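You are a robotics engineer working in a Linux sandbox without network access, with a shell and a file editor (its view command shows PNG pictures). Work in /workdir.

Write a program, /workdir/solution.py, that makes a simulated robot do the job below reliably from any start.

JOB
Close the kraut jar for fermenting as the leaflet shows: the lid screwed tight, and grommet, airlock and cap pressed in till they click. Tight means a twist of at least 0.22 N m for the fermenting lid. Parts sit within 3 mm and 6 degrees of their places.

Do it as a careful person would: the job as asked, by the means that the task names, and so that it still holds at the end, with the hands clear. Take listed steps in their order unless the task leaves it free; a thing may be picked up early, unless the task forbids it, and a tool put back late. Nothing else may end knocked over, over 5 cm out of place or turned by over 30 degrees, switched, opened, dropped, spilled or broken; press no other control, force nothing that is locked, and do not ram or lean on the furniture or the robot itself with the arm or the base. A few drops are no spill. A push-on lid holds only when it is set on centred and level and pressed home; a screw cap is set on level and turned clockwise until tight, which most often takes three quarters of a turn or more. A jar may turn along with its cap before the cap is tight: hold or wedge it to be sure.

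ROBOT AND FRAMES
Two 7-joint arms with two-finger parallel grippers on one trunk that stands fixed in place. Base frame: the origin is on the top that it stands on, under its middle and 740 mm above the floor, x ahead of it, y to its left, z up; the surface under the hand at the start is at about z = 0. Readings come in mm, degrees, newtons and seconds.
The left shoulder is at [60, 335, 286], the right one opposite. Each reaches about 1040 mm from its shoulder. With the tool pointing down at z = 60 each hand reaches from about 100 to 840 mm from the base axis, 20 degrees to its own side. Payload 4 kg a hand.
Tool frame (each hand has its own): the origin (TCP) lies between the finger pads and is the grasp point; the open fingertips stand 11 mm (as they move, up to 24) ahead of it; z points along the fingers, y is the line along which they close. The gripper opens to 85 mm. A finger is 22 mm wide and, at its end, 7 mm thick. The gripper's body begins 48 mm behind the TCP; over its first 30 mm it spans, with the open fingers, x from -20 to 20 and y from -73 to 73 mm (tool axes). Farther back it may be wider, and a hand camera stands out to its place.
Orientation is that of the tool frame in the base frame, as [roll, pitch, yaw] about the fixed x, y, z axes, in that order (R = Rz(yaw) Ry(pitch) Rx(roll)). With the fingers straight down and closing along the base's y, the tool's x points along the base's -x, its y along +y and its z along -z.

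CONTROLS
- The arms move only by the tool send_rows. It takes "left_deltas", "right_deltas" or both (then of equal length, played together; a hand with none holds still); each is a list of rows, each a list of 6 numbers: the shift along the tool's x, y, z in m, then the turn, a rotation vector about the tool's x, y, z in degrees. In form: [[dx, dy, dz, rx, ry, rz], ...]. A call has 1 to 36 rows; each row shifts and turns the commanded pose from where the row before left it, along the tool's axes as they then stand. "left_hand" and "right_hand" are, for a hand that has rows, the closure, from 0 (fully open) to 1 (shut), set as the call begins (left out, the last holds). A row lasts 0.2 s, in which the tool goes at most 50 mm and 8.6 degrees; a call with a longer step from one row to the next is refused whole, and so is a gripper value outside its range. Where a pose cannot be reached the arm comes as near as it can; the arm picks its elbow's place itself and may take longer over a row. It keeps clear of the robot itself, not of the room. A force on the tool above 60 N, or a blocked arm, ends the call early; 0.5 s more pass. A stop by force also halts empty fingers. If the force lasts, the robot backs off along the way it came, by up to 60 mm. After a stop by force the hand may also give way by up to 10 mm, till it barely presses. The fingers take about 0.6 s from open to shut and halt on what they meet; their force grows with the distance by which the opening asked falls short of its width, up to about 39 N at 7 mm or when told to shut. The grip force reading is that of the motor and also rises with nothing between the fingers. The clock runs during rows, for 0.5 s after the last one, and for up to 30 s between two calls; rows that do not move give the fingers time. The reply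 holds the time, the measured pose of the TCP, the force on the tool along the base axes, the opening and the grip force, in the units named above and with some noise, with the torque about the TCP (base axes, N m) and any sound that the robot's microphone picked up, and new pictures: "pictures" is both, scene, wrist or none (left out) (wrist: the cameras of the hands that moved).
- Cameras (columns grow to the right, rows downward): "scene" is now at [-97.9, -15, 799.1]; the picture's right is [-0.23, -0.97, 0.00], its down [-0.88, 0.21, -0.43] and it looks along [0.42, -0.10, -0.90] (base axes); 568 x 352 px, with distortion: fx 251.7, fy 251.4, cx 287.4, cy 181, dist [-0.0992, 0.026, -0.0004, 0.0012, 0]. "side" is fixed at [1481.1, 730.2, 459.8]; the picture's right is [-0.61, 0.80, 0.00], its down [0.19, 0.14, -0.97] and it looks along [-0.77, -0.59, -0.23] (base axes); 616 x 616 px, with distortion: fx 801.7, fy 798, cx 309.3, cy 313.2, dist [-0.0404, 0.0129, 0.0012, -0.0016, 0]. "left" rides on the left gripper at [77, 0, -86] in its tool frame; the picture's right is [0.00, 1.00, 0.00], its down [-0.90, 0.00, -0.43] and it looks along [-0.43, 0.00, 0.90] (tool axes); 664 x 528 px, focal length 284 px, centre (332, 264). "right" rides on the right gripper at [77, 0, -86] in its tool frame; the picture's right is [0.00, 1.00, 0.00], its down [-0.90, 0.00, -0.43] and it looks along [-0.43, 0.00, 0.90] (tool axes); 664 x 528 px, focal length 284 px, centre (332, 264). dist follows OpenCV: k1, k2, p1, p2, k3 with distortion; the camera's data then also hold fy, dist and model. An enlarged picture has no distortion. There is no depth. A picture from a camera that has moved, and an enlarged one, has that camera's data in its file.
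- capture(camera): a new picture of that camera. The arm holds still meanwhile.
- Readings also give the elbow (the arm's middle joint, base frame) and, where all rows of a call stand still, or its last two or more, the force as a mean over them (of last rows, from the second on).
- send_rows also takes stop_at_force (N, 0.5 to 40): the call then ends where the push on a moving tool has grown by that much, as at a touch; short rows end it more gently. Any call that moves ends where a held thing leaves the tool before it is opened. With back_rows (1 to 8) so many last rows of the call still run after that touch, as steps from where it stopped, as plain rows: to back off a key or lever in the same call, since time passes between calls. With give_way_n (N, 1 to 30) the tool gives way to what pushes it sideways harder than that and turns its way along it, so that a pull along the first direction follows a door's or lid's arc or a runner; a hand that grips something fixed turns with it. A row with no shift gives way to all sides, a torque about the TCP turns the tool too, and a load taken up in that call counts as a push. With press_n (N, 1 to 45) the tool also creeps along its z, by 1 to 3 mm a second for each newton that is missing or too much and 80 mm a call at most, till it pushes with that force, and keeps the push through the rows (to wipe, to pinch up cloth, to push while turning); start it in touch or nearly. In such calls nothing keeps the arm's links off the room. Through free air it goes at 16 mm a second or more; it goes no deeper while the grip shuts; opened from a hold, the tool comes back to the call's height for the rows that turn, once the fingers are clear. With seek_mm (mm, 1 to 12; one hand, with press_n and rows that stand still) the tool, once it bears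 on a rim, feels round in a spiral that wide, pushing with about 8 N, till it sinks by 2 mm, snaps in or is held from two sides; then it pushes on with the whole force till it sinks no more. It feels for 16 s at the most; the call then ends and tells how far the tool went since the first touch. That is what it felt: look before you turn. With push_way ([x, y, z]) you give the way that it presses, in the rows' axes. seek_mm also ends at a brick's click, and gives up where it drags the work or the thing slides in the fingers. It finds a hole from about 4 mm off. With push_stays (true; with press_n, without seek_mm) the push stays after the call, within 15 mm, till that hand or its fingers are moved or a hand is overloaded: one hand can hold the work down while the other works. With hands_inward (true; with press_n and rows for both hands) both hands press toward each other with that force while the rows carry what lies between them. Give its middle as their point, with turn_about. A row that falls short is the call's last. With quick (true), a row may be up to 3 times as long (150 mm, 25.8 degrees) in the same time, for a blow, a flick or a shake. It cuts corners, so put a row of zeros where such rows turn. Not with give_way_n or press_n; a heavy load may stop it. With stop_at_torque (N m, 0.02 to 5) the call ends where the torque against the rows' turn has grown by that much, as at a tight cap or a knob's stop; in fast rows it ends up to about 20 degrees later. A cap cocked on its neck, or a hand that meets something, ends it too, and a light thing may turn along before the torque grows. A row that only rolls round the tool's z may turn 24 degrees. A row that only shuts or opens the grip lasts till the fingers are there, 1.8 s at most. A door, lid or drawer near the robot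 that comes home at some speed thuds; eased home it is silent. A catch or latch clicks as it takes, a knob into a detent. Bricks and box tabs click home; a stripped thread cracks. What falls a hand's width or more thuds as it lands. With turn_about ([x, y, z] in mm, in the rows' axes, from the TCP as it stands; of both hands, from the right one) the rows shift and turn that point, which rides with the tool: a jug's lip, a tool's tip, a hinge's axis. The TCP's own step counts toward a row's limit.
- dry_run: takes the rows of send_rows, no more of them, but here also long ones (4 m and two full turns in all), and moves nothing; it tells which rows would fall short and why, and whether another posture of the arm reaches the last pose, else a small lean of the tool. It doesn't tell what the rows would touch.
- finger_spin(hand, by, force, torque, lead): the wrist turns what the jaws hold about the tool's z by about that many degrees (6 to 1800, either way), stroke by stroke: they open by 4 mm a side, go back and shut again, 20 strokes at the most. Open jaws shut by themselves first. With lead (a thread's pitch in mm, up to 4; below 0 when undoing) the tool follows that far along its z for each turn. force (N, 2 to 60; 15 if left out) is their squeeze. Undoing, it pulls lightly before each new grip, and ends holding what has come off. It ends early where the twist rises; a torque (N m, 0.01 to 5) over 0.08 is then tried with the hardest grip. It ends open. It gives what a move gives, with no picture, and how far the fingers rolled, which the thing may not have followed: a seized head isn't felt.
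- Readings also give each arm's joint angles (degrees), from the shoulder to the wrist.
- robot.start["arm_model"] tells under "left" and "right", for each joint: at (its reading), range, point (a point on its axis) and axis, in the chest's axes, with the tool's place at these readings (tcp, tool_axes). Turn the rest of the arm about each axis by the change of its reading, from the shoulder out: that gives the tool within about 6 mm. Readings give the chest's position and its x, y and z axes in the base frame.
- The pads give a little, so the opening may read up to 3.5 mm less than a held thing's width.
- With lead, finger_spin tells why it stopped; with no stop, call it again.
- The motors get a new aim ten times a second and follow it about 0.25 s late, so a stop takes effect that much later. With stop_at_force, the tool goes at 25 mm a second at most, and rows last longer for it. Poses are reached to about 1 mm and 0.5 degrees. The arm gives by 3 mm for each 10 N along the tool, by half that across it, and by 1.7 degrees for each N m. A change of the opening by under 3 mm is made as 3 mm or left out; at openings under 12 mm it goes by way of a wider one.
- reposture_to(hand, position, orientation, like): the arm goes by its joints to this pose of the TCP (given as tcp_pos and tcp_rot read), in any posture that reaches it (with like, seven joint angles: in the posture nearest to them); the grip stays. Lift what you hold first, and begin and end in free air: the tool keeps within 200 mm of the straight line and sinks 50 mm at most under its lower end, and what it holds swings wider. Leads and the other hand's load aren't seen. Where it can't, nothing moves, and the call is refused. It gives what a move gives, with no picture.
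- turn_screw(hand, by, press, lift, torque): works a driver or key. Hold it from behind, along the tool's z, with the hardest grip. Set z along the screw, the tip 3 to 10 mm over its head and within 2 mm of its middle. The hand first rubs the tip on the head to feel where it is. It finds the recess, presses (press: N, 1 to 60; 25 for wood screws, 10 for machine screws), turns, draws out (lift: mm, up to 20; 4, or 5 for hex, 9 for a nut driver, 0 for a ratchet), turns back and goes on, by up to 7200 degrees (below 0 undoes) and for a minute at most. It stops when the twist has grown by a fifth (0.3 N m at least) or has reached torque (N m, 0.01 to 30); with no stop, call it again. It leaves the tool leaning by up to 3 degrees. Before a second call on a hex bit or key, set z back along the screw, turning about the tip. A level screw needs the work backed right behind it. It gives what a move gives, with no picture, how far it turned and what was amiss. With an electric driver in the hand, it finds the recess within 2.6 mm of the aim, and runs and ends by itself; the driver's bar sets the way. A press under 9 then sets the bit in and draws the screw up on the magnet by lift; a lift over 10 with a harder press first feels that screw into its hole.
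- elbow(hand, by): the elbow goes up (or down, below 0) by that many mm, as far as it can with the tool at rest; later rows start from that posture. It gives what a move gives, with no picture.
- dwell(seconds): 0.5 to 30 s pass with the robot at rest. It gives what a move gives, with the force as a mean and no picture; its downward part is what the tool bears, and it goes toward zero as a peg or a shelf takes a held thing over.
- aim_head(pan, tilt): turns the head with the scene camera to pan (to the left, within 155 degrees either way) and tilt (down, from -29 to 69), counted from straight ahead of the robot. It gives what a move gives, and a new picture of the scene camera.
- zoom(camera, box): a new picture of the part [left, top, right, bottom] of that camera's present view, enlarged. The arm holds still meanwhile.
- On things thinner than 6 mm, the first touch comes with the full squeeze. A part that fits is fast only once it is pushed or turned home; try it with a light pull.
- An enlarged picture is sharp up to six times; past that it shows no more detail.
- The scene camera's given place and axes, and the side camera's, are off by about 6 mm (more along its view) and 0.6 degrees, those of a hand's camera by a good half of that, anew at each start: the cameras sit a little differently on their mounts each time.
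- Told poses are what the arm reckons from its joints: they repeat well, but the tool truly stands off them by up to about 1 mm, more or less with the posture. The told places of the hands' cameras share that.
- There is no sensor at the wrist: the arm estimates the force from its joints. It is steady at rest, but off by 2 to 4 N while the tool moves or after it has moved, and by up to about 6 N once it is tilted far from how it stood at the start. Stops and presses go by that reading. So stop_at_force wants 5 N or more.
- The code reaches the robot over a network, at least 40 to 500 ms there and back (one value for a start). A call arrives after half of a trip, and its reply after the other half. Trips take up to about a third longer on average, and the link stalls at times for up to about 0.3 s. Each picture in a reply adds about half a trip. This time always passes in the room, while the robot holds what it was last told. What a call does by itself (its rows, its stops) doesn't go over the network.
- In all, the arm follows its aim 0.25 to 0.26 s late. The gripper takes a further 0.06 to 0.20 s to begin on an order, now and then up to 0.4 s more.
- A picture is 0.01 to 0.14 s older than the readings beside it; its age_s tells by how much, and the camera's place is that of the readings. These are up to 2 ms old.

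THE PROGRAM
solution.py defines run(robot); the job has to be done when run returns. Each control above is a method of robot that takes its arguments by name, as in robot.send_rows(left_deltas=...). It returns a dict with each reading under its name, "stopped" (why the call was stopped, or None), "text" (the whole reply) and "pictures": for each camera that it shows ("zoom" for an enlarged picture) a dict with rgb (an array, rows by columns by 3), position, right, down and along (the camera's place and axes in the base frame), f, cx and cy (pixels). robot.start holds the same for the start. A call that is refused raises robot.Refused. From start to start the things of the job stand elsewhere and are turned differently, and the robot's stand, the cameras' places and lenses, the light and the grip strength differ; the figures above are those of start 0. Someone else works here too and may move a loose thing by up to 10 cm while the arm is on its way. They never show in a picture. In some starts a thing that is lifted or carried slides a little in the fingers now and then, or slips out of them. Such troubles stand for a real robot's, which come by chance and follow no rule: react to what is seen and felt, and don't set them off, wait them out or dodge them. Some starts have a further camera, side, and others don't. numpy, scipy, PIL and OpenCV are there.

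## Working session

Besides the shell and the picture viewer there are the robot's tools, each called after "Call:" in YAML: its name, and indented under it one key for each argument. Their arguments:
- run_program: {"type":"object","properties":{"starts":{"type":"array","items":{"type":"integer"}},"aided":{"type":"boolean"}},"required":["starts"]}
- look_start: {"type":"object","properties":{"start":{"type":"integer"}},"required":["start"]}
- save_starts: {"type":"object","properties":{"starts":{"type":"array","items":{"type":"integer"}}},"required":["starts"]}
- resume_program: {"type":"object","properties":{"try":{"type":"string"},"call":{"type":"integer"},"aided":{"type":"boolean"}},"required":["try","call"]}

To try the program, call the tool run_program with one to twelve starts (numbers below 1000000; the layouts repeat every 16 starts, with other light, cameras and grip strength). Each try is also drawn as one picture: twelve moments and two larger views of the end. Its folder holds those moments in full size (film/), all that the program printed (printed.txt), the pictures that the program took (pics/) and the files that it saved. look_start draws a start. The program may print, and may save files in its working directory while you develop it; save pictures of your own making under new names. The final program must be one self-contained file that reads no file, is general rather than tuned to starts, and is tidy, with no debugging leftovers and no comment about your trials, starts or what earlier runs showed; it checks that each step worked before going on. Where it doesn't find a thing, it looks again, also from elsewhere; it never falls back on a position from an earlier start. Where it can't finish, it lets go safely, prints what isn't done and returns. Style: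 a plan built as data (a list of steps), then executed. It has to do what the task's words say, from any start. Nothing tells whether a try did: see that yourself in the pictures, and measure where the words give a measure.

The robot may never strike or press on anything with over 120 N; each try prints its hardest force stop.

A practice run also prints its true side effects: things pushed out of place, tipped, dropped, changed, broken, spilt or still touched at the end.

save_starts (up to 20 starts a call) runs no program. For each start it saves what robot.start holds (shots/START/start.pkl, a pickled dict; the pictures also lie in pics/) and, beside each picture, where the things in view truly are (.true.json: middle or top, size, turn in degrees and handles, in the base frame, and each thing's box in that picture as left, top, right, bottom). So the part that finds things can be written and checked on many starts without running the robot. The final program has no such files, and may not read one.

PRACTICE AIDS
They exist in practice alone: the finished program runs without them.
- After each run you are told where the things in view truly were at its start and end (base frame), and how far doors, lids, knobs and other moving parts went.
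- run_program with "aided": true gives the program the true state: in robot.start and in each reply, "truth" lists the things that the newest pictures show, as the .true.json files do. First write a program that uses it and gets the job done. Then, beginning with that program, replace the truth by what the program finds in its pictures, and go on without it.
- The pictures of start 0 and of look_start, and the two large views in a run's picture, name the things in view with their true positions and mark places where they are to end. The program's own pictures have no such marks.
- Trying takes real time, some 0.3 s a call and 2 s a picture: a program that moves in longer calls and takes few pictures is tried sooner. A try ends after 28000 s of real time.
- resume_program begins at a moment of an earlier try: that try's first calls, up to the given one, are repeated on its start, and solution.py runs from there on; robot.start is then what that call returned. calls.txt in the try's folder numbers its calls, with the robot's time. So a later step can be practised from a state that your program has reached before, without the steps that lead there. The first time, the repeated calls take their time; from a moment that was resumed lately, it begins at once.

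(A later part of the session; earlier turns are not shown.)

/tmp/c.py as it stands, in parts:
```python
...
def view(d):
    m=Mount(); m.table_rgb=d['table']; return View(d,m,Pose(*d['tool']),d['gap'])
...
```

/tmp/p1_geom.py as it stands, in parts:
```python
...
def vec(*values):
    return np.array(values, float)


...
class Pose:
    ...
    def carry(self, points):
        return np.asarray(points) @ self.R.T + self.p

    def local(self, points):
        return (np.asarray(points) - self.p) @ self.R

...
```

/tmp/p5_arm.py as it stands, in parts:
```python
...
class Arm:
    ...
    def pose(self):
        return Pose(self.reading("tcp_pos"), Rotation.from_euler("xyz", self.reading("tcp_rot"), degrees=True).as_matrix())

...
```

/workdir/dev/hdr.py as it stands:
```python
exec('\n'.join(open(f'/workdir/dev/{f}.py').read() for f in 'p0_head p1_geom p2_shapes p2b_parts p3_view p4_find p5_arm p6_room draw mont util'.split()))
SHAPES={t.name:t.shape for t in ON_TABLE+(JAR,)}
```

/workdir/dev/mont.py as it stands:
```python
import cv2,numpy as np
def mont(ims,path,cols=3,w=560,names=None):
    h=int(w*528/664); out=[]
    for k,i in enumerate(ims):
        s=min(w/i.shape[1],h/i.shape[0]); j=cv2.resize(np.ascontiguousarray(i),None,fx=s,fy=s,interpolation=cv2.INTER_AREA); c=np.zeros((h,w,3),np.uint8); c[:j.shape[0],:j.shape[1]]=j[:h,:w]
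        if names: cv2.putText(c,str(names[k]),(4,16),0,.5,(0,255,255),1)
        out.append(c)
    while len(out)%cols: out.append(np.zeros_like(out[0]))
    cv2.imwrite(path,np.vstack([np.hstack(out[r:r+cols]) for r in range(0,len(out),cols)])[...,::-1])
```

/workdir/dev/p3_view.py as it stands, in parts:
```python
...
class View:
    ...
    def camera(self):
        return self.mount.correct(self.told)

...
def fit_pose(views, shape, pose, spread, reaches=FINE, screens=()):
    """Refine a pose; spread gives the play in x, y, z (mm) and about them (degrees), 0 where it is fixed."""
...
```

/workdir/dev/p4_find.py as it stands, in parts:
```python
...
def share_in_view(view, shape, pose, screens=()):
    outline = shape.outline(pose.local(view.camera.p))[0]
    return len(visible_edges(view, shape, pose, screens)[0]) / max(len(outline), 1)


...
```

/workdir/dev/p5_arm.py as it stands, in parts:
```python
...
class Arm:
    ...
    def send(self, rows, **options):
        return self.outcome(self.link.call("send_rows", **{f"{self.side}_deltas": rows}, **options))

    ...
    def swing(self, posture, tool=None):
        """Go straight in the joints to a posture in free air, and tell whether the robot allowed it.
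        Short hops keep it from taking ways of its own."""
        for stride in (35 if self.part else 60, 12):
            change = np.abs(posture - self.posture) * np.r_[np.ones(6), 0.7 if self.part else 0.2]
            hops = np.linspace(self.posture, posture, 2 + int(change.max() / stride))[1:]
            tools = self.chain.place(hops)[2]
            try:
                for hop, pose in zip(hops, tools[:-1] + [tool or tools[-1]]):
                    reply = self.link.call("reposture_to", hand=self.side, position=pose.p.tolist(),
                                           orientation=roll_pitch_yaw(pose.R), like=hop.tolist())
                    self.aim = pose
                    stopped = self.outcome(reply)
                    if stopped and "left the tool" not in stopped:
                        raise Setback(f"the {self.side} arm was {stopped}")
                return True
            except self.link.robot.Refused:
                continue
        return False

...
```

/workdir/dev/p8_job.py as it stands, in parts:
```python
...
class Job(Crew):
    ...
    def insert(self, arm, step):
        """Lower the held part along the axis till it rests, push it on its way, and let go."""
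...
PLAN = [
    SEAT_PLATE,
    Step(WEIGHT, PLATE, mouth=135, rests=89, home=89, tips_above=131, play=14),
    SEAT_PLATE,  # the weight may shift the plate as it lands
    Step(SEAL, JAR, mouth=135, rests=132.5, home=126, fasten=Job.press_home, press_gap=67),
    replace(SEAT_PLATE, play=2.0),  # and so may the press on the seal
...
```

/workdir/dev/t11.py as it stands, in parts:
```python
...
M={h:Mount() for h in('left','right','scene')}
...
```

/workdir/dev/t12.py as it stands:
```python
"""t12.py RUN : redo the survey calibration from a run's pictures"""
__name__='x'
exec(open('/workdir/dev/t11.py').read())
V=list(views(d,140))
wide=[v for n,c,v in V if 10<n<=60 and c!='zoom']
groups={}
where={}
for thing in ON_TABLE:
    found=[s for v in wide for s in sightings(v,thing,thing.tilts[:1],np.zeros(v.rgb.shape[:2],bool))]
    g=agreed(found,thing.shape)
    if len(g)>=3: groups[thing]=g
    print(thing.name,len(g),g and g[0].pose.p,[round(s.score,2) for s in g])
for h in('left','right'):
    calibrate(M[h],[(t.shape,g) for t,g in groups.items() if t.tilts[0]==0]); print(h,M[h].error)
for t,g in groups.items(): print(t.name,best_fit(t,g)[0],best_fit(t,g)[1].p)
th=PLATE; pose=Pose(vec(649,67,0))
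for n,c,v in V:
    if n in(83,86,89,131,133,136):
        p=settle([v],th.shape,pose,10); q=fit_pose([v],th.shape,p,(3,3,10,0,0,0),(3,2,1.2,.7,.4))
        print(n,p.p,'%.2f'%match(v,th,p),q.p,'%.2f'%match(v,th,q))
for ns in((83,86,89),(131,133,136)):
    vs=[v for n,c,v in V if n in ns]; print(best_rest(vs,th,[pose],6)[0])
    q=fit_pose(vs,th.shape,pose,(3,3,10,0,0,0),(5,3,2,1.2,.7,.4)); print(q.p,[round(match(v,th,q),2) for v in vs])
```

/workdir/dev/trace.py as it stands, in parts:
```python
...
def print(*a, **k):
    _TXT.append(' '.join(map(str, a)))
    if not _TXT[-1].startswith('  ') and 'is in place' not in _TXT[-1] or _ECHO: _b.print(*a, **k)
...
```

```bash
cd /workdir && cat >> dev/t12.py <<'EOF'
print('-----')
for h in('left','right'):
    mount=M[h]; mount.error=np.zeros(6)
    G=[(t,g) for t,g in groups.items() if t.tilts[0]==0]
    marks=[]
    for index,(t,g) in enumerate(G):
        for s in g:
            if s.view.mount is mount and share_in_view(s.view,t.shape,s.pose)>0.9:
                f=fit_pose([s.view],t.shape,s.pose,(3,3,5,0,0,0),(1.5,1,.6,.4)); middle=f.carry(t.shape.middle); seen=s.view.camera.local(middle)
                marks.append((index,s.view,s.pose.carry(t.shape.middle),seen[:2]/seen[2],t.name,f.p[2],s.score))
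    starts={m[0]:m[2] for m in marks}
    def offs(x):
        mount.error=x[:6]; moves=x[6:].reshape(-1,2)
        seen=[(m[1].camera.local(starts[m[0]]+vec(*moves[m[0]],0)),m[3]) for m in marks]
        return np.array([at[:2]-ray*at[2] for at,ray in seen])
    def misses(x): return np.r_[0.5*np.arcsinh(offs(x).ravel()/0.3),x[:6]/(2.5,2.5,5,.3,.3,.3),x[6:]/100]
    for z in(0,-12):
        x0=np.zeros(6+2*len(G)); x0[2]=z
        r=least_squares(misses,x0); print(h,z,r.x[:6],'cost %.1f'%r.cost,r.nfev,r.status,len(marks))
    r2=least_squares(lambda x:np.r_[offs(x).ravel()/0.5,x[:6]/(2.5,2.5,5,.3,.3,.3),x[6:]/100],np.zeros(6+2*len(G))); print(' plain',r2.x[:6])
    r3=least_squares(misses,r2.x); print(' robust from plain',r3.x[:6],'cost %.1f'%r3.cost)
    o=offs(r3.x)
    for m,e in zip(marks,o): print('    ',m[4],wide.index(m[1]),e,'z %.1f'%m[5],'%.2f'%m[6],end=';' )
    print()
EOF
python dev/t12.py 061_start170 | sed -n '/-----/,$p'
```

```text
-----
left 0 [ 0.05  1.13 -8.25 -0.19 -0.05 -0.02] cost 13.8 37 2 32
left -12 [ 0.14  1.06 -8.29 -0.2  -0.06 -0.02] cost 14.4 36 2 32
 plain [-0.1  -0.01 -9.22 -0.35 -0.02  0.03]
 robust from plain [ 0.05  1.13 -8.25 -0.19 -0.05 -0.02] cost 13.8
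     lid 4 [-0.34  0.33] z -13.6 0.57;     lid 5 [ 0.12 -0.03] z -10.5 0.62;     lid 7 [ 0.41 -0.12] z -13.6 0.63;     lid 6 [-0.09  0.29] z -9.5 0.66;     seal 4 [-0.25 -0.25] z -16.1 0.54;     seal 5 [-0.03  0.  ] z -15.1 0.55;     seal 6 [-0.15 -0.18] z -13.0 0.63;     seal 7 [ 0.08 -0.05] z -10.3 0.75;     cap 9 [-0.05  0.28] z -1.6 0.57;     cap 6 [0.13 0.91] z -0.1 0.61;     cap 5 [-2.25  1.56] z -4.1 0.62;     cap 7 [0.17 0.93] z -0.4 0.63;     bell 6 [1.17 2.35] z -0.8 0.54;     bell 7 [4.77 0.03] z -1.3 0.59;     bell 5 [-0.02  0.32] z -1.2 0.60;     plate 10 [-0.01  0.51] z -4.7 0.70;     plate 7 [-0.83 -0.12] z -1.5 0.74;     plate 5 [ 0.01 -0.72] z -4.9 0.76;     plate 8 [ 0.47 -0.22] z -3.8 0.76;     plate 4 [-0.54 -0.8 ] z -2.5 0.82;     grommet 6 [ 3.16 -2.27] z 0.2 0.53;     grommet 10 [0.08 0.11] z -9.2 0.53;     grommet 9 [-0.15 -1.87] z -0.9 0.56;     grommet 7 [-0.8   0.07] z -2.2 0.69;     grommet 4 [-0.05 -0.08] z -2.9 0.72;     block 8 [0.11 0.22] z -12.4 0.52;     block 7 [-0.03 -0.47] z -8.5 0.56;     block 4 [-0.   -0.38] z -5.1 0.77;     block 5 [-0.22  0.13] z -6.8 0.83;     block 6 [ 0.24 -0.  ] z -7.2 0.89;     weight 4 [ 0.13 -0.02] z -7.4 0.54;     weight 6 [ 0.13 -0.07] z -9.2 0.62;
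right 0 [-0.87 -1.86 -2.32 -0.24 -0.36 -0.16] cost 11.2 22 2 42
right -12 [-0.87 -1.86 -2.32 -0.24 -0.36 -0.16] cost 11.2 23 2 42
 plain [-1.36 -2.61 -2.17 -0.34 -0.3  -0.11]
 robust from plain [-0.87 -1.86 -2.32 -0.24 -0.36 -0.16] cost 11.2
     lid 1 [-0.12  0.13] z -0.6 0.79;     lid 2 [0.09 0.1 ] z -5.6 0.83;     lid 3 [-0.03  0.03] z -7.5 0.84;     lid 0 [ 0.15 -0.2 ] z -4.4 0.86;     lid 12 [ 0.08 -0.61] z -2.3 0.86;     seal 11 [0.26 1.22] z 1.6 0.77;     seal 3 [-0.08 -0.03] z -8.9 0.77;     seal 2 [-0.13 -0.12] z -4.0 0.79;     seal 1 [ 0.08 -0.12] z -6.4 0.79;     seal 0 [-0.47  0.68] z -7.5 0.85;     seal 12 [0.31 0.14] z -3.2 0.86;     seal 13 [-0.06 -0.03] z -2.3 0.87;     cap 2 [-0.01  0.49] z -6.7 0.64;     cap 1 [0.22 1.18] z -2.8 0.69;     cap 12 [-0.02  0.57] z -2.8 0.71;     cap 11 [-1.14  0.08] z -5.4 0.88;     cap 0 [-1.32  0.23] z -8.0 0.90;     bell 0 [-0.15 -0.1 ] z -0.7 0.59;     bell 11 [0.02 0.26] z -1.4 0.61;     bell 2 [ 3.45 -1.02] z -1.1 0.64;     bell 1 [0.34 1.25] z -0.8 0.66;     plate 11 [0.07 0.1 ] z -0.5 0.74;     plate 13 [0.15 0.03] z -0.3 0.78;     plate 2 [ 0.04 -0.13] z 3.1 0.80;     plate 0 [-0.09 -0.71] z -2.0 0.82;     plate 3 [-0.18 -0.03] z -0.2 0.86;     grommet 12 [ 0.07 -0.4 ] z -7.2 0.78;     grommet 2 [-0.19  0.02] z -5.9 0.82;     grommet 3 [-0.02 -0.07] z -5.9 0.82;     grommet 0 [-0.1  -0.18] z -4.4 0.84;     grommet 11 [0.02 0.25] z -4.7 0.85;     grommet 1 [ 0.1  -0.09] z -3.7 0.86;     block 2 [-0.02 -0.18] z -3.6 0.76;     block 3 [-0.04 -0.12] z 0.1 0.86;     block 0 [-0.13 -0.23] z 0.1 0.95;     block 1 [ 0.65 -0.  ] z -0.7 0.96;     block 11 [-0.2   0.25] z -0.7 0.97;     weight 0 [-0.36  1.42] z -3.1 0.59;     weight 11 [ 0.36 -0.56] z -2.7 0.73;     weight 3 [0.9  0.04] z -5.7 0.78;     weight 13 [-0.13 -0.43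] z -2.1 0.79;     weight 1 [-0.03 -0.06] z -6.0 0.84;
```

```bash
cd /workdir; ls runs/061_start176/film | head -40; awk '{print $1,$2,$4}' runs/061_start176/calls.txt | sed -n 45,300p | tr '\n' ';' | sed 's/reposture_to/R/g; s/send_rows/S/g'; echo; grep -h "inspect plate" runs/058*/trace.txt | head -60
```

```text
00_0s.png
01_30s.png
02_65s.png
03_90s.png
04_137s.png
05_200s.png
06_281s.png
07_348s.png
08_527s.png
09_655s.png
10_853s.png
11_912s.png
45 121.8 zoom;46 128.9 R;47 129.1 capture;48 129.4 zoom;49 136.5 R;50 136.8 capture;51 137.1 zoom;52 169.1 S;53 176.8 R;54 179.1 R;55 181.3 R;56 181.5 zoom;57 182.6 S;58 186.7 S;59 188.0 S;60 189.3 S;61 190.7 R;62 193.2 R;63 195.0 R;64 195.2 zoom;65 197.0 S;66 198.3 S;67 198.6 zoom;68 199.8 S;69 206.8 S;70 207.9 S;71 209.6 S;72 211.1 S;73 212.3 R;74 212.5 zoom;75 218.1 R;76 218.3 zoom;77 220.0 S;78 224.9 R;79 227.6 R;80 230.2 R;81 230.4 zoom;82 231.5 S;83 235.6 S;84 237.1 S;85 238.9 S;86 240.2 S;87 241.6 S;88 242.6 R;89 243.0 zoom;90 244.5 S;91 246.6 R;92 246.9 capture;93 252.5 R;94 252.7 capture;95 262.7 R;96 262.9 capture;97 267.1 R;98 267.3 zoom;99 272.9 R;100 273.1 zoom;101 278.7 R;102 278.9 zoom;103 281.2 S;104 285.3 R;105 285.6 zoom;106 286.8 S;107 290.9 S;108 292.8 S;109 294.2 S;110 296.1 R;111 297.9 R;112 298.3 zoom;113 299.7 S;114 299.9 zoom;115 301.2 S;116 302.6 S;117 302.9 zoom;118 304.1 S;119 307.4 S;120 308.6 S;121 309.9 S;122 311.5 S;123 312.7 R;124 312.9 zoom;125 318.7 R;126 318.9 zoom;127 320.1 S;128 321.4 R;129 321.6 zoom;130 327.1 R;131 327.4 zoom;132 329.7 S;133 331.2 R;134 334.8 R;135 335.1 zoom;136 336.2 S;137 340.3 S;138 341.7 S;139 343.1 S;140 344.6 R;141 348.0 R;142 348.3 zoom;143 349.4 S;144 350.8 S;145 351.0 zoom;146 352.1 S;147 354.1 S;148 355.2 S;149 356.5 S;150 358.0 S;151 359.3 R;152 359.5 zoom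;153 365.0 R;154 365.3 zoom;155 370.2 R;156 371.6 S;157 373.7 S;158 376.2 S;159 378.0 S;160 379.7 S;161 381.4 S;162 383.1 S;163 384.9 S;164 385.8 S;165 386.7 S;166 388.1 S;167 389.8 R;168 390.0 zoom;169 395.6 R;170 395.8 zoom;171 397.4 S;172 398.5 R;173 398.7 zoom;174 404.3 R;175 404.5 zoom;176 406.9 S;177 408.6 R;178 410.3 R;179 410.6 zoom;180 411.6 S;181 415.8 S;182 417.8 S;183 419.2 S;184 421.9 R;185 424.3 R;186 424.5 zoom;187 426.0 S;188 426.2 zoom;189 427.5 S;190 428.8 S;191 429.1 zoom;192 430.4 S;193 432.5 S;194 433.7 S;195 434.8 S;196 436.1 S;197 437.9 R;198 438.1 zoom;199 443.6 R;200 444.0 zoom;201 449.0 R;202 450.1 S;203 452.6 S;204 499.6 finger_spin;205 500.7 S;206 501.9 S;207 503.2 S;208 506.0 R;209 506.2 zoom;210 511.8 R;211 512.0 zoom;212 514.8 S;213 517.3 R;214 519.6 R;215 522.1 R;216 522.3 zoom;217 523.3 S;218 527.5 S;219 528.6 S;220 529.9 S;221 531.8 R;222 534.2 R;223 536.2 R;224 536.4 zoom;225 537.8 S;226 538.0 zoom;227 539.6 S;228 540.9 S;229 541.1 zoom;230 542.5 S;231 544.8 S;232 546.5 S;233 548.3 S;234 549.8 S;235 551.1 S;236 552.4 S;237 553.5 R;238 553.7 zoom;239 559.2 R;240 559.5 zoom;241 564.4 R;242 566.0 S;243 568.4 S;244 570.3 S;245 572.0 S;246 573.8 S;247 575.5 S;248 577.3 S;249 579.0 S;250 580.7 S;251 582.5 S;252 584.2 S;253 585.3 S;254 586.8 S;255 588.5 R;256 588.8 zoom;257 594.3 R;258 594.6 zoom;259 597.4 S;260 598.8 R;261 604.8 R;262 605.0 zoom;263 606.2 S;264 610.5 S;265 612.3 S;266 613.8 S;267 617.9 R;268 619.8 R;269 622.4 R;270 624.9 R;271 627.3 R;272 629.8 R;273 632.2 R;274 634.6 R;275 634.9 zoom;276 636.0 S;277 636.2 zoom;278 637.2 S;279 638.6 S;280 638.8 zoom;281 640.0 S;282 643.9 S;283 645.0 S;284 646.3 S;285 647.6 S;286 649.8 R;287 652.4 R;288 655.1 R;289 655.3 zoom;290 659.7 R;291 663.7 R;292 667.6 R;293 669.7 R;294 670.0 zoom;295 672.0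 R;296 673.6 S;297 675.9 S;298 677.9 S;299 679.6 S;300 681.4 S;
  #69 t208 inspect plate 0.81 [388.6 -59.7  84.4] tilt 0.2 from jar [-0.2 -0.8]
  #99 t255 inspect plate 0.79 [388.9 -59.5  85. ] tilt 0.4 from jar [ 0.1 -0.6]
  #143 t328 inspect plate 0.80 [388.7 -59.6  84.6] tilt 0.1 from jar [-0.2 -0.7]
  #67 t197 inspect plate 0.84 [389.2 -60.2  84.6] tilt 0.3 from jar [0.2 0.2]
  #99 t246 inspect plate 0.73 [393.6 -67.4  84. ] tilt 0.3 from jar [ 4.6 -6.9]
  #110 t263 inspect plate 0.78 [389.9 -60.1  84.5] tilt 0.2 from jar [1.  0.4]
  #154 t337 inspect plate 0.80 [389.  -60.4  84.3] tilt 0.1 from jar [ 1.8 -0.1]
  #70 t205 inspect plate 0.85 [388.3 -58.8  84.8] tilt 0.1 from jar [-0.2  0.3]
  #124 t308 inspect plate 0.81 [382.2 -65.7  84.3] tilt 0.2 from jar [-6.5 -5.2]
  #135 t326 inspect plate 0.85 [388.3 -59.4  84.8] tilt 0.0 from jar [-0.4  1.1]
  #179 t404 inspect plate 0.74 [388.5 -59.2  84. ] tilt 0.1 from jar [-0.1 -0.1]
  #70 t210 inspect plate 0.74 [388.6 -59.1  84. ] tilt 0.2 from jar [-0.3 -0.1]
  #101 t262 inspect plate 0.80 [386.9 -60.1  85.3] tilt 0.1 from jar [-0.5 -0.4]
  #145 t338 inspect plate 0.75 [387.  -60.2  85.3] tilt 0.1 from jar [-0.5 -0.5]
  #67 t195 inspect plate 0.89 [387.6 -59.7  85.2] tilt 0.0 from jar [0.  0.1]
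  #96 t239 inspect plate 0.82 [387.9 -59.6  84.9] tilt 0.1 from jar [0.4 0.2]
  #140 t309 inspect plate 0.81 [387.7 -59.6  84.7] tilt 0.1 from jar [0.1 0.2]
  #71 t229 inspect plate 0.88 [ 404.7 -109.2   86. ] tilt 0.1 from jar [ 0.4 -0.4]
  #105 t291 inspect plate 0.88 [ 407.2 -107.1   85.8] tilt 0.2 from jar [2.9 1.6]
  #116 t312 inspect plate 0.91 [ 403.7 -109.1   85.3] tilt 0.1 from jar [-0.5 -0.3]
  #160 t398 inspect plate 0.70 [ 404.5 -107.8   85.2] tilt 0.4 from jar [-0.4 -0. ]
  #67 t212 inspect plate 0.82 [332.8 -36.8  83.3] tilt 0.1 from jar [-0.2 -0.7]
  #98 t267 inspect plate 0.80 [335.9 -43.7  85.2] tilt 0.4 from jar [ 2.  -7.8]
  #109 t290 inspect plate 0.87 [334.5 -34.9  84.4] tilt 0.3 from jar [0.6 1. ]
  #153 t371 inspect plate 0.79 [334.1 -35.2  83.3] tilt 0.1 from jar [1.1 0.9]
  #95 t253 inspect plate 0.87 [438.4 -59.1  84.6] tilt 0.1 from jar [ 0.1 -0.1]
  #125 t296 inspect plate 0.84 [436.6 -59.3  84.5] tilt 0.3 from jar [-1.7 -0.4]
  #136 t313 inspect plate 0.84 [439.1 -58.8  84.3] tilt 0.2 from jar [0.8 0.1]
  #180 t386 inspect plate 0.78 [438.2 -59.6  84.9] tilt 0.2 from jar [0.9 0.1]
  #68 t201 inspect plate 0.73 [437.3  -9.6  84.7] tilt 0.3 from jar [0.  0.3]
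  #98 t249 inspect plate 0.82 [431.3  -8.7  84.7] tilt 0.1 from jar [-6.   1.2]
  #109 t268 inspect plate 0.81 [436.2  -9.5  84.8] tilt 0.3 from jar [-1.1  0.4]
  #153 t343 inspect plate 0.86 [438.3  -9.2  84.7] tilt 0.3 from jar [-0.8 -0.1]
  #66 t200 inspect plate 0.92 [436.4 -11.1  85. ] tilt 0.2 from jar [ 0.3 -0.5]
  #96 t249 inspect plate 0.93 [436.5 -11.   85. ] tilt 0.1 from jar [ 0.4 -0.5]
  #140 t320 inspect plate 0.87 [436.5 -11.   85.3] tilt 0.1 from jar [ 0.4 -0.4]
  #67 t195 inspect plate 0.87 [437.7  -8.8  86.2] tilt 0.2 from jar [-0.3 -0.2]
  #97 t245 inspect plate 0.81 [438.1  -8.8  86. ] tilt 0.1 from jar [ 0.1 -0.2]
  #141 t315 inspect plate 0.64 [437.7  -9.5  85.5] tilt 0.2 from jar [-0.3  0. ]
  #93 t277 inspect plate 0.85 [388.8 -59.3  84.9] tilt 0.3 from jar [ 0.7 -0.1]
  #123 t333 inspect plate 0.85 [393.5 -52.6  85.4] tilt 0.1 from jar [5.3 6.6]
  #134 t357 inspect plate 0.85 [388.2 -58.   85.6] tilt 0.1 from jar [0.1 1.2]
  #179 t444 inspect plate 0.79 [389.3 -59.1  84.6] tilt 0.1 from jar [0.2 1.3]
```

```bash
cd /workdir && cat > solution.py <<'EOF'
def run(robot):
    seen = {}
    for camera in ("scene", "left", "right"):
        seen.update({x["name"].split()[-1]: x for x in robot.capture(camera=camera)["truth"]})
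    print(*["%s %s y%s" % (n, seen[n]["centre"], seen[n]["yaw"]) for n in ("jar", "plate", "weight", "seal", "lid") if n in seen])
EOF
awk '{print $1,$2,$4}' runs/061_start176/calls.txt | sed -n 300,431p | tr '\n' ';' | sed 's/reposture_to/R/g; s/send_rows/S/g'
```

```text
300 681.4 S;301 683.1 S;302 684.8 S;303 687.1 S;304 688.8 S;305 690.6 S;306 692.3 S;307 694.1 S;308 695.2 S;309 696.1 S;310 697.6 S;311 699.3 R;312 699.5 zoom;313 705.1 R;314 705.4 zoom;315 707.8 S;316 712.8 R;317 718.4 R;318 718.6 zoom;319 719.6 S;320 723.8 S;321 725.1 S;322 726.6 S;323 729.1 R;324 731.2 R;325 731.5 zoom;326 733.0 S;327 733.2 zoom;328 734.5 S;329 735.9 S;330 736.1 zoom;331 737.5 S;332 740.8 S;333 742.1 S;334 743.4 S;335 745.0 S;336 746.7 R;337 747.0 zoom;338 752.5 R;339 752.8 zoom;340 755.0 S;341 757.7 R;342 760.0 R;343 762.2 R;344 763.7 R;345 763.9 zoom;346 765.0 S;347 769.1 S;348 770.7 S;349 772.1 S;350 774.6 R;351 776.9 R;352 777.1 zoom;353 778.7 S;354 778.9 zoom;355 780.3 S;356 781.6 S;357 781.9 zoom;358 783.2 S;359 785.3 S;360 786.4 S;361 787.4 R;362 787.6 zoom;363 789.1 S;364 789.4 zoom;365 790.7 S;366 792.0 S;367 792.3 zoom;368 793.6 S;369 795.5 S;370 796.7 S;371 797.7 R;372 797.9 zoom;373 799.4 S;374 799.6 zoom;375 801.2 S;376 802.5 S;377 802.7 zoom;378 804.0 S;379 806.1 S;380 807.9 S;381 809.6 S;382 811.1 S;383 812.4 S;384 813.8 S;385 815.5 R;386 815.7 zoom;387 821.3 R;388 821.5 zoom;389 826.5 R;390 828.1 S;391 830.4 S;392 832.3 S;393 834.2 S;394 835.9 S;395 837.6 S;396 839.4 S;397 841.1 S;398 842.9 S;399 844.0 S;400 845.7 S;401 847.5 R;402 847.7 zoom;403 853.3 R;404 853.5 zoom;405 858.5 R;406 860.1 S;407 862.4 S;408 864.3 S;409 866.0 S;410 867.7 S;411 869.5 S;412 870.6 S;413 872.4 S;414 874.1 R;415 874.3 zoom;416 880.0 R;417 880.2 zoom;418 885.3 R;419 886.8 S;420 889.1 S;421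 891.0 S;422 892.7 S;423 894.4 S;424 896.1 S;425 897.2 S;426 899.0 S;427 900.7 R;428 901.0 zoom;429 906.6 R;430 906.8 zoom;431 912.1 R;
```

Call:
resume_program:
  try: "061_start176"
  call: 176
  aided: true

```text
start 176: the program ran to its end; ended at 408 s after 3 calls; force stops 0; side effects: none; picture: runs/062_start176/film.png
truly, at the start (base frame, mm): stemmed press plate middle [653.0, 164.0, 20.0], turned -170.0 degrees; stoneware weight middle [666.0, -51.0, 13.0], turned -132.0 degrees; lip seal middle [470.0, -209.0, 6.0], turned 5.0 degrees; airlock bell middle [284.0, -23.0, 16.0], turned -47.0 degrees; fermenting lid middle [547.0, -61.0, 19.0], turned 113.0 degrees; rubber grommet middle [29.0, -151.0, 10.0], turned -166.0 degrees; airlock cup middle [479.0, 106.0, 19.0], turned 65.0 degrees; airlock cap middle [180.0, 49.0, 7.0], turned -87.0 degrees; square kraut jar middle [388.0, -60.0, 68.0], turned 180.0 degrees; fermenting jar leaflet middle [576.0, -380.0, 133.0], turned 177.0 degrees; airlock block middle [228.0, -110.0, 12.0], turned 180.0 degrees
truly, at the end (base frame, mm): stemmed press plate middle [389.0, -60.0, 105.0], turned -170.0 degrees; stoneware weight middle [389.0, -60.0, 102.0], turned -106.0 degrees; lip seal middle [388.0, -60.0, 132.0], turned 81.0 degrees; airlock bell middle [284.0, -23.0, 16.0], turned -47.0 degrees; fermenting lid middle [547.0, -61.0, 19.0], turned 113.0 degrees; rubber grommet middle [29.0, -151.0, 10.0], turned -166.0 degrees; airlock cup middle [479.0, 106.0, 19.0], turned 65.0 degrees; airlock cap middle [180.0, 49.0, 7.0], turned -87.0 degrees; square kraut jar middle [388.0, -60.0, 68.0], turned -180.0 degrees; airlock block middle [228.0, -110.0, 12.0], turned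 180.0 degrees; fermenting jar leaflet middle [576.0, -380.0, 133.0], turned 177.0 degrees
jar [388.0, -60.0, 68.0] y-180.0 plate [389.0, -60.0, 105.0] y-170.0 weight [389.0, -60.0, 102.0] y-106.0 seal [388.0, -60.0, 132.0] y81.0 lid [547.0, -61.0, 19.0] y113.0
```

Call:
resume_program:
  try: "061_start176"
  call: 200
  aided: true

```text
start 176: the program ran to its end; ended at 445 s after 3 calls; force stops 0; side effects: none; picture: runs/063_start176/film.png
truly, at the start (base frame, mm): stemmed press plate middle [653.0, 164.0, 20.0], turned -170.0 degrees; stoneware weight middle [666.0, -51.0, 13.0], turned -132.0 degrees; lip seal middle [470.0, -209.0, 6.0], turned 5.0 degrees; airlock bell middle [284.0, -23.0, 16.0], turned -47.0 degrees; fermenting lid middle [547.0, -61.0, 19.0], turned 113.0 degrees; rubber grommet middle [29.0, -151.0, 10.0], turned -166.0 degrees; airlock cup middle [479.0, 106.0, 19.0], turned 65.0 degrees; airlock cap middle [180.0, 49.0, 7.0], turned -87.0 degrees; square kraut jar middle [388.0, -60.0, 68.0], turned 180.0 degrees; fermenting jar leaflet middle [576.0, -380.0, 133.0], turned 177.0 degrees; airlock block middle [228.0, -110.0, 12.0], turned 180.0 degrees
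truly, at the end (base frame, mm): stemmed press plate middle [389.0, -61.0, 105.0], turned -170.0 degrees; stoneware weight middle [390.0, -60.0, 102.0], turned -106.0 degrees; lip seal middle [389.0, -60.0, 132.0], turned 81.0 degrees; airlock bell middle [284.0, -23.0, 16.0], turned -47.0 degrees; fermenting lid middle [388.0, -60.0, 147.0], turned 125.0 degrees; rubber grommet middle [29.0, -151.0, 10.0], turned -166.0 degrees; airlock cup middle [479.0, 106.0, 19.0], turned 65.0 degrees; airlock cap middle [180.0, 49.0, 7.0], turned -87.0 degrees; square kraut jar middle [388.0, -60.0, 68.0], turned -180.0 degrees; airlock block middle [228.0, -110.0, 12.0], turned 180.0 degrees; fermenting jar leaflet middle [576.0, -380.0, 133.0], turned 177.0 degrees
jar [388.0, -60.0, 68.0] y-180.0 plate [389.0, -61.0, 105.0] y-170.0 weight [390.0, -60.0, 102.0] y-106.0 seal [389.0, -60.0, 132.0] y81.0 lid [388.0, -60.0, 147.0] y125.0
```

Call:
resume_program:
  try: "061_start176"
  call: 211
  aided: true

```text
start 176: the program ran to its end; ended at 513 s after 3 calls; force stops 0; side effects: none; picture: runs/064_start176/film.png
truly, at the start (base frame, mm): stemmed press plate middle [653.0, 164.0, 20.0], turned -170.0 degrees; stoneware weight middle [666.0, -51.0, 13.0], turned -132.0 degrees; lip seal middle [470.0, -209.0, 6.0], turned 5.0 degrees; airlock bell middle [284.0, -23.0, 16.0], turned -47.0 degrees; fermenting lid middle [547.0, -61.0, 19.0], turned 113.0 degrees; rubber grommet middle [29.0, -151.0, 10.0], turned -166.0 degrees; airlock cup middle [479.0, 106.0, 19.0], turned 65.0 degrees; airlock cap middle [180.0, 49.0, 7.0], turned -87.0 degrees; square kraut jar middle [388.0, -60.0, 68.0], turned 180.0 degrees; fermenting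 jar leaflet middle [576.0, -380.0, 133.0], turned 177.0 degrees; airlock block middle [228.0, -110.0, 12.0], turned 180.0 degrees
truly, at the end (base frame, mm): stemmed press plate middle [391.0, -61.0, 105.0], turned -170.0 degrees; stoneware weight middle [392.0, -61.0, 102.0], turned -106.0 degrees; airlock bell middle [284.0, -23.0, 16.0], turned -47.0 degrees; fermenting lid middle [388.0, -60.0, 141.0], turned -62.0 degrees; rubber grommet middle [29.0, -151.0, 10.0], turned -166.0 degrees; airlock cup middle [479.0, 106.0, 19.0], turned 65.0 degrees; airlock cap middle [180.0, 49.0, 7.0], turned -87.0 degrees; square kraut jar middle [388.0, -60.0, 68.0], turned -180.0 degrees; airlock block middle [228.0, -110.0, 12.0], turned 180.0 degrees; fermenting jar leaflet middle [576.0, -380.0, 133.0], turned 177.0 degrees
jar [388.0, -60.0, 68.0] y-180.0 plate [391.0, -61.0, 105.0] y-170.0 weight [392.0, -61.0, 102.0] y-106.0 lid [388.0, -60.0, 141.0] y-62.0
```

```bash
cd /workdir; cat > solution.py <<'EOF'
import numpy as np
def run(robot):
    s=robot.start
    print({k:v for k,v in s.items() if k.startswith(('left','right','head'))})
    r=robot.capture(camera='scene'); print([(x['name'],x['centre'],x['box']) for x in r['truth']])
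    p=[x for x in r['truth'] if 'jar' in x['name'] and 'leaf' not in x['name']][0]['box']
    cx,cy=(p[0]+p[2])/2,(p[1]+p[3])/2
    box=[int(cx-32),int(cy-20),int(cx+32),int(cy+20)]
    r=robot.zoom(camera='scene',box=box); print(r['pictures']['zoom']['f'],[(x['name'],x['centre'],x['box']) for x in r['truth']])
    h='right' if abs(s['right_tcp_pos'][1]+60)<30 else 'left'
    r=robot.capture(camera=h); print([(x['name'],x['centre'],x['box']) for x in r['truth']])
    r=robot.finger_spin(hand=h,by=720,force=30,torque=0.45,lead=4); print(r['text'])
    r=robot.zoom(camera='scene',box=box); print([(x['name'],x['centre'],x['box']) for x in r['truth']])
    r=robot.capture(camera=h); print([(x['name'],x['centre'],x['box']) for x in r['truth']])
EOF
```

```text
(no output)
```

Call:
resume_program:
  try: "061_start176"
  call: 203
  aided: true

```text
start 176: the program crashed; ended at 453 s after 1 calls; force stops 0; side effects: none; picture: runs/065_start176/film.png
truly, at the start (base frame, mm): stemmed press plate middle [653.0, 164.0, 20.0], turned -170.0 degrees; stoneware weight middle [666.0, -51.0, 13.0], turned -132.0 degrees; lip seal middle [470.0, -209.0, 6.0], turned 5.0 degrees; airlock bell middle [284.0, -23.0, 16.0], turned -47.0 degrees; fermenting lid middle [547.0, -61.0, 19.0], turned 113.0 degrees; rubber grommet middle [29.0, -151.0, 10.0], turned -166.0 degrees; airlock cup middle [479.0, 106.0, 19.0], turned 65.0 degrees; airlock cap middle [180.0, 49.0, 7.0], turned -87.0 degrees; square kraut jar middle [388.0, -60.0, 68.0], turned 180.0 degrees; fermenting jar leaflet middle [576.0, -380.0, 133.0], turned 177.0 degrees; airlock block middle [228.0, -110.0, 12.0], turned 180.0 degrees
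truly, at the end (base frame, mm): stemmed press plate middle [389.0, -61.0, 105.0], turned -170.0 degrees; stoneware weight middle [390.0, -60.0, 102.0], turned -106.0 degrees; airlock bell middle [284.0, -23.0, 16.0], turned -47.0 degrees; fermenting lid middle [388.0, -60.0, 147.0], turned 125.0 degrees; rubber grommet middle [29.0, -151.0, 10.0], turned -166.0 degrees; airlock cup middle [479.0, 106.0, 19.0], turned 65.0 degrees; airlock cap middle [180.0, 49.0, 7.0], turned -87.0 degrees; square kraut jar middle [388.0, -60.0, 68.0], turned -180.0 degrees; airlock block middle [228.0, -110.0, 12.0], turned 180.0 degrees; fermenting jar leaflet middle [576.0, -380.0, 133.0], turned 177.0 degrees
{'left_tcp_pos': [300.8, 285.7, 400.1], 'left_tcp_rot': [179.9, -0.1, -9.7], 'left_wrist_force': [1.1, 0.0, -0.2], 'left_ft_torque': [-0.02, 0.12, 0.04], 'left_finger_gap': 85.1, 'left_grip_force': 0.1, 'left_joint angles': [12.1, -9.6, 1.7, 98.0, 0.1, 91.5, -0.7], 'left_elbow': [-6.8, 350.0, 701.1], 'right_tcp_pos': [390.0, -61.4, 174.2], 'right_tcp_rot': [-179.9, 0.1, 45.0], 'right_wrist_force': [0.9, -1.2, -0.1], 'right_ft_torque': [0.1, 0.12, 0.15], 'right_finger_gap': 60.3, 'right_grip_force': 0.1, 'right_joint angles': [38.5, 24.2, -0.5, 102.1, 0.2, 53.8, 5.9], 'right_elbow': [198.0, -227.1, 669.9], "right joints allow a turn about the tool's z of": [240.0, -230.0], 'head pan, tilt': [-0.1, 58.0]}
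Traceback (most recent call last):
  File "solution.py", line 5, in run
    r=robot.capture(camera='scene'); print([(x['name'],x['centre'],x['box']) for x in r['truth']])
                                                                   ~^^^^^^^
KeyError: 'box'
```

```bash
cd /workdir && cat > dev/probe_spin.py <<'EOF'
import numpy as np
from scipy.spatial.transform import Rotation
class P:
    def __init__(s,robot):
        s.r=robot; s.s=dict(robot.start)
        s.h=min(('left','right'),key=lambda h:s.s[h+'_tcp_pos'][2])
    def c(s,name,**k):
        r=getattr(s.r,name)(**k); s.s.update(r); return r
    def g(s,n): return np.array(s.s[s.h+'_'+n],float)
    def R(s): return Rotation.from_euler('xyz',s.g('tcp_rot'),degrees=True).as_matrix()
    def rows(s,rows,**k): return s.c('send_rows',**{s.h+'_deltas':rows},**k)
    def gap(s,g,n=1): return s.rows([[0]*6]*n,**{s.h+'_hand':float(1-g/85)})
    def shift(s,d): return s.rows([list(s.R().T@np.array(d)/1000)+[0,0,0]])
    def show(s,tag):
        t={x['name'].split()[-1]:x for x in s.r.capture(camera='scene')['truth']}
        print(tag,s.g('tcp_pos'),'F',s.g('wrist_force'),'T',s.g('ft_torque')[2],'gap',s.g('finger_gap'),'|',*['%s %d,%d,%d y%d'%(n,*t[n]['centre'],t[n]['yaw']) for n in('jar','plate','weight','lid') if n in t])
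EOF
cat dev/probe_spin.py > solution.py; cat >> solution.py <<'EOF'
def run(robot):
    p=P(robot); p.show('start')
    for k in range(6):
        p.gap(0,3); p.show('shut'); p.gap(54); 
    p.show('open')
    p.shift([-2,1.4,0])
    for k in range(6):
        p.gap(0,3); p.show('shut b'); p.gap(54); 
    p.shift([-2,1.4,0])
    for k in range(6):
        p.gap(0,3); p.show('shut c'); p.gap(54); 
    p.show('open')
EOF
```

```text
(no output)
```

Call:
resume_program:
  try: "061_start176"
  call: 203
  aided: true

```text
start 176: the program ran to its end; ended at 512 s after 59 calls; force stops 0; side effects: none; picture: runs/066_start176/film.png
truly, at the start (base frame, mm): stemmed press plate middle [653.0, 164.0, 20.0], turned -170.0 degrees; stoneware weight middle [666.0, -51.0, 13.0], turned -132.0 degrees; lip seal middle [470.0, -209.0, 6.0], turned 5.0 degrees; airlock bell middle [284.0, -23.0, 16.0], turned -47.0 degrees; fermenting lid middle [547.0, -61.0, 19.0], turned 113.0 degrees; rubber grommet middle [29.0, -151.0, 10.0], turned -166.0 degrees; airlock cup middle [479.0, 106.0, 19.0], turned 65.0 degrees; airlock cap middle [180.0, 49.0, 7.0], turned -87.0 degrees; square kraut jar middle [388.0, -60.0, 68.0], turned 180.0 degrees; fermenting jar leaflet middle [576.0, -380.0, 133.0], turned 177.0 degrees; airlock block middle [228.0, -110.0, 12.0], turned 180.0 degrees
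truly, at the end (base frame, mm): stemmed press plate middle [390.0, -61.0, 105.0], turned -170.0 degrees; stoneware weight middle [390.0, -61.0, 102.0], turned -106.0 degrees; airlock bell middle [284.0, -23.0, 16.0], turned -47.0 degrees; fermenting lid middle [388.0, -60.0, 147.0], turned 124.0 degrees; rubber grommet middle [29.0, -151.0, 10.0], turned -166.0 degrees; airlock cup middle [479.0, 106.0, 19.0], turned 65.0 degrees; airlock cap middle [180.0, 49.0, 7.0], turned -87.0 degrees; square kraut jar middle [388.0, -60.0, 68.0], turned -180.0 degrees; airlock block middle [228.0, -110.0, 12.0], turned 180.0 degrees; fermenting jar leaflet middle [576.0, -380.0, 133.0], turned 177.0 degrees
02 y-106 lid 388,-60,147 y124
shut [388.4 -60.3 174.9] F [-2.1  1.   1.6] T 0.1 gap 45.5 | jar 388,-60,68 y-180 plate 390,-61,105 y-170 weight 391,-61,102 y-106 lid 388,-60,147 y124
shut [388.7 -60.4 174.3] F [-1.3  1.6 -1. ] T 0.05 gap 45.5 | jar 388,-60,68 y-180 plate 390,-61,105 y-170 weight 391,-61,102 y-106 lid 388,-60,147 y124
open [389.9 -61.4 174.3] F [ 0.4 -1.5 -0.5] T 0.12 gap 54.8 | jar 388,-60,68 y-180 plate 390,-61,105 y-170 weight 391,-61,102 y-106 lid 388,-60,147 y124
shut b [388.3 -60.8 174.4] F [ 1.  -1.5  0.3] T 0.09 gap 45.5 | jar 388,-60,68 y-180 plate 390,-61,105 y-170 weight 391,-61,102 y-106 lid 388,-60,147 y124
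shut b [388.3 -60.7 174.4] F [ 0.9 -1.   0.3] T 0.11 gap 45.5 | jar 388,-60,68 y-180 plate 390,-61,105 y-170 weight 391,-61,102 y-106 lid 388,-60,147 y124
shut b [388.3 -60.7 174.4] F [ 1.  -1.   0.5] T 0.09 gap 45.5 | jar 388,-60,68 y-180 plate 390,-61,105 y-170 weight 391,-61,102 y-106 lid 388,-60,147 y124
shut b [388.3 -60.7 174.4] F [ 0.9 -1.1  0.4] T 0.11 gap 45.5 | jar 388,-60,68 y-180 plate 390,-61,105 y-170 weight 391,-61,102 y-106 lid 388,-60,147 y124
shut b [388.4 -60.6 174.5] F [ 0.9 -1.   0.5] T 0.1 gap 45.5 | jar 388,-60,68 y-180 plate 390,-61,105 y-170 weight 391,-61,102 y-106 lid 388,-60,147 y124
shut b [388.4 -60.6 174.5] F [ 0.9 -0.8  0.3] T 0.09 gap 45.5 | jar 388,-60,68 y-180 plate 390,-61,105 y-170 weight 391,-61,102 y-106 lid 388,-60,147 y124
shut c [387.8 -60.4 175.3] F [ 4.  -3.   1.9] T 0.06 gap 45.5 | jar 388,-60,68 y-180 plate 389,-61,105 y-170 weight 390,-60,102 y-106 lid 388,-60,147 y124
shut c [388.  -60.4 174.8] F [ 3.4 -4.2  2.1] T 0.13 gap 45.5 | jar 388,-60,68 y-180 plate 390,-61,105 y-170 weight 390,-61,102 y-106 lid 388,-60,147 y124
shut c [388.  -60.5 174.8] F [ 1.5 -0.9  0.3] T 0.13 gap 45.5 | jar 388,-60,68 y-180 plate 390,-61,105 y-170 weight 390,-61,102 y-106 lid 388,-60,147 y124
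shut c [388.1 -60.5 174.8] F [ 1.6 -0.8  0.4] T 0.11 gap 45.5 | jar 388,-60,68 y-180 plate 390,-61,105 y-170 weight 390,-61,102 y-106 lid 388,-60,147 y124
shut c [388.1 -60.5 174.9] F [ 1.4 -0.8  0.4] T 0.12 gap 45.5 | jar 388,-60,68 y-180 plate 390,-61,105 y-170 weight 390,-61,102 y-106 lid 388,-60,147 y124
shut c [388.1 -60.5 174.9] F [ 1.5 -0.8  0.5] T 0.08 gap 45.5 | jar 388,-60,68 y-180 plate 390,-61,105 y-170 weight 390,-61,102 y-106 lid 388,-60,147 y124
open [388.1 -60.5 174.8] F [ 1.6 -0.7  0.3] T 0.07 gap 54.8 | jar 388,-60,68 y-180 plate 390,-61,105 y-170 weight 390,-61,102 y-106 lid 388,-60,147 y124
```

```bash
cd /workdir
cat dev/p2_shapes.py | sed -n 1,140p; python - <<'EOF'
import cv2,glob,numpy as np,sys
sys.path.insert(0,'/workdir/dev')
from mont import mont
ims=[];lab=[]
for d,h in(('061_start170','left'),('061_start176','right')):
    fs=[f for f in sorted(glob.glob(f'/workdir/runs/{d}/pics/*_{h}.png')) if 10<int(f.split('/')[-1][:3])<62]
    st=np.stack([cv2.imread(f)[...,::-1] for f in fs]); m=np.median(st,0)
    c=(255*(m[285:405,180:480]/255)**.6).astype(np.uint8)
    ims.append(cv2.resize(c,None,fx=4.5,fy=4.5,interpolation=cv2.INTER_CUBIC))
cv2.imwrite('/tmp/m.png',np.vstack(ims)[...,::-1])
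EOF
```

```text
# ----------------------------------------------------------------------------- shapes

def ring(radius, z, count=None, centre=(0, 0)):
    """Points and tangents of a level circle."""
    a = np.linspace(0, 2 * np.pi, count or int(np.clip(radius * 4, 24, 110)), endpoint=False)
    points = np.c_[centre[0] + radius * np.cos(a), centre[1] + radius * np.sin(a), np.full(len(a), float(z))]
    return points, np.c_[-np.sin(a), np.cos(a), 0 * a]


def line(a, b, spacing=2.0):
    """Points and tangents of a straight edge."""
    a, b = np.asarray(a, float), np.asarray(b, float)
    count = max(2, int(np.linalg.norm(b - a) / spacing))
    return a + (np.arange(count)[:, None] + 0.5) / count * (b - a), np.tile(unit(b - a), (count, 1))


def loop(corners, spacing=2.0):
    return [line(a, b, spacing) for a, b in zip(corners, np.roll(corners, -1, 0))]


def joined(curves):
    return np.vstack([c[0] for c in curves]), np.vstack([c[1] for c in curves])


class Shape:
    """A solid with its edges, faces and points spread over its skin, in its own frame, standing on z = 0."""

    edges = faces = skin = None
    radius = height = 0.0

    def contours(self, eye):
        return []

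    @property
    def middle(self):
        return vec(0, 0, self.height / 2)

    def hides(self, points, eye):
        """Which points lie behind the solid as seen from the eye."""
        return np.zeros(len(points), bool)

    def outline(self, eye):
        """The edge points, with their tangents, that the eye can see."""
        points, tangents = joined(self.edges + self.contours(eye))
        seen = ~self.hides(points, eye)
        return points[seen], tangents[seen]


class Round(Shape):
    """A turned part. Its profile lists (radius, z) round the section; a third value marks a soft edge."""

    GRID = 5

    def __init__(self, *profile):
        self.profile = np.array([p[:2] for p in profile], float)
        self.radius, self.height = self.profile.max(0)
        self.belly = UP * self.profile[self.profile[:, 0] == self.radius, 1].mean()
        self.edges = [ring(p[0], p[1]) for p in profile if p[0] > 0 and len(p) == 2]
        section = np.zeros((int(self.height * self.GRID) + 9, int(self.radius * self.GRID) + 9), np.uint8)
        corners = self.profile * self.GRID + [0, 4]
        cv2.fillPoly(section, [np.round(corners).astype(np.int32)], 1)
        self.section = cv2.erode(section, np.ones((3, 3), np.uint8)) > 0
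        rings = np.array([ring(r, z, 28)[0] for r, z in self.profile])
        onward = np.roll(rings, -1, 0)
        self.faces = np.stack([rings, np.roll(rings, -1, 1), np.roll(onward, -1, 1), onward], 2).reshape(-1, 4, 3)
        spacing = 1.5 + self.radius / 8
        along = np.vstack([side[0] for side in loop(np.c_[self.profile, 0 * self.profile[:, 0]], spacing)])
        self.skin = np.vstack([ring(r, z, 1 + int(5 * r / spacing))[0] for r, z, _ in along if r > 0])

    def resting(self, place, tilt=0.0, yaw=0.0):
        """Its pose on the table, with the middle over a place and the axis tipped over toward yaw."""
        R = turn(np.cross(UP, heading(yaw)) * tilt)
        lowest = (self.profile @ vec(-np.sin(np.radians(tilt)), R[2, 2])).min()
        return Pose(vec(*(place[:2] - (R @ self.middle)[:2]), -lowest), R)

    def hides(self, points, eye):
        way = eye - points
        way /= np.linalg.norm(way, axis=1, keepdims=True)
        probes = points[:, None] + way[:, None] * np.arange(0.9, np.hypot(2 * self.radius, self.height), 1.4)[:, None]
        rows = np.clip(np.round(probes[..., 2] * self.GRID).astype(int) + 4, 0, self.section.shape[0] - 1)
        columns = np.round(np.hypot(probes[..., 0], probes[..., 1]) * self.GRID).astype(int)
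        return self.section[rows, np.minimum(columns, self.section.shape[1] - 1)].any(1)

    def contours(self, eye):
        curves = []
        for (r, z), (r_next, z_next) in zip(self.profile, np.roll(self.profile, -1, 0)):
            if r == r_next and z_next - z > 4 and 0 < r < np.hypot(*eye[:2]):
                spread = np.degrees(np.arccos(r / np.hypot(*eye[:2])))
                for side in (-spread, spread):
                    foot = r * heading(bearing(eye) + side)
                    curves.append(line(foot + UP * z, foot + UP * z_next, 1.5))
        return curves


class Prism(Shape):
    """A convex plan drawn up to a height, with further edges on or above it."""

    def __init__(self, plan, height, extra=(), foot=True):
        low, high = np.c_[plan, np.zeros(len(plan))], np.c_[plan, np.full(len(plan), float(height))]
        self.radius, self.height = np.linalg.norm(plan, axis=1).max(), height
        self.edges = loop(high) + (loop(low) if foot else []) + list(extra)
        self.faces = [high] + list(np.stack([low, np.roll(low, -1, 0), np.roll(high, -1, 0), high], 1))
        self.skin = np.vstack([np.vstack([side[0] for side in loop(high * [k, k, 1], 8.0)]) for k in (0.3, 0.6, 0.9)])
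        self.normals = np.cross(np.roll(low, -1, 0) - low, UP)[:, :2]
        self.normals /= np.linalg.norm(self.normals, axis=1, keepdims=True)
        self.offsets = (self.normals * plan).sum(1)

    def resting(self, place, tilt=0.0, yaw=0.0):
        return Pose(vec(*place[:2], 0), turn(UP * yaw))

    def hides(self, points, eye):
        normals = np.vstack([np.c_[self.normals, 0 * self.offsets], UP, -UP])
        outside = points @ normals.T - (np.r_[self.offsets, self.height, 0] - 0.3)
        rate = (eye - points) @ normals.T + 1e-9
        leave = np.where(rate > 0, -outside / rate, 1).min(1)
        return np.where(rate < 0, -outside / rate, 0).max(1) < leave


class Board(Shape):
    """A leaning sheet: its lower edge lies along x, and it leans back toward y."""

    def __init__(self, width, depth, height):
        self.radius, self.depth, self.height = width / 2, depth, height
        self.faces = [vec(self.radius, depth, height) * [[-1, 0, 0], [1, 0, 0], [1, 1, 1], [-1, 1, 1]]]
        self.edges = loop(self.faces[0], 8.0)


def square(half, corner=0.0):
    """The plan of a square, its corners rounded by that radius."""
    if not corner:
        return half * np.array([[1.0, 1], [-1, 1], [-1, -1], [1, -1]])
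    return np.array([((half - corner) * 2 ** 0.5 * heading(quarter + 45) + corner * heading(quarter + a))[:2]
                     for quarter in range(0, 360, 90) for a in np.linspace(0, 90, 6)])
```

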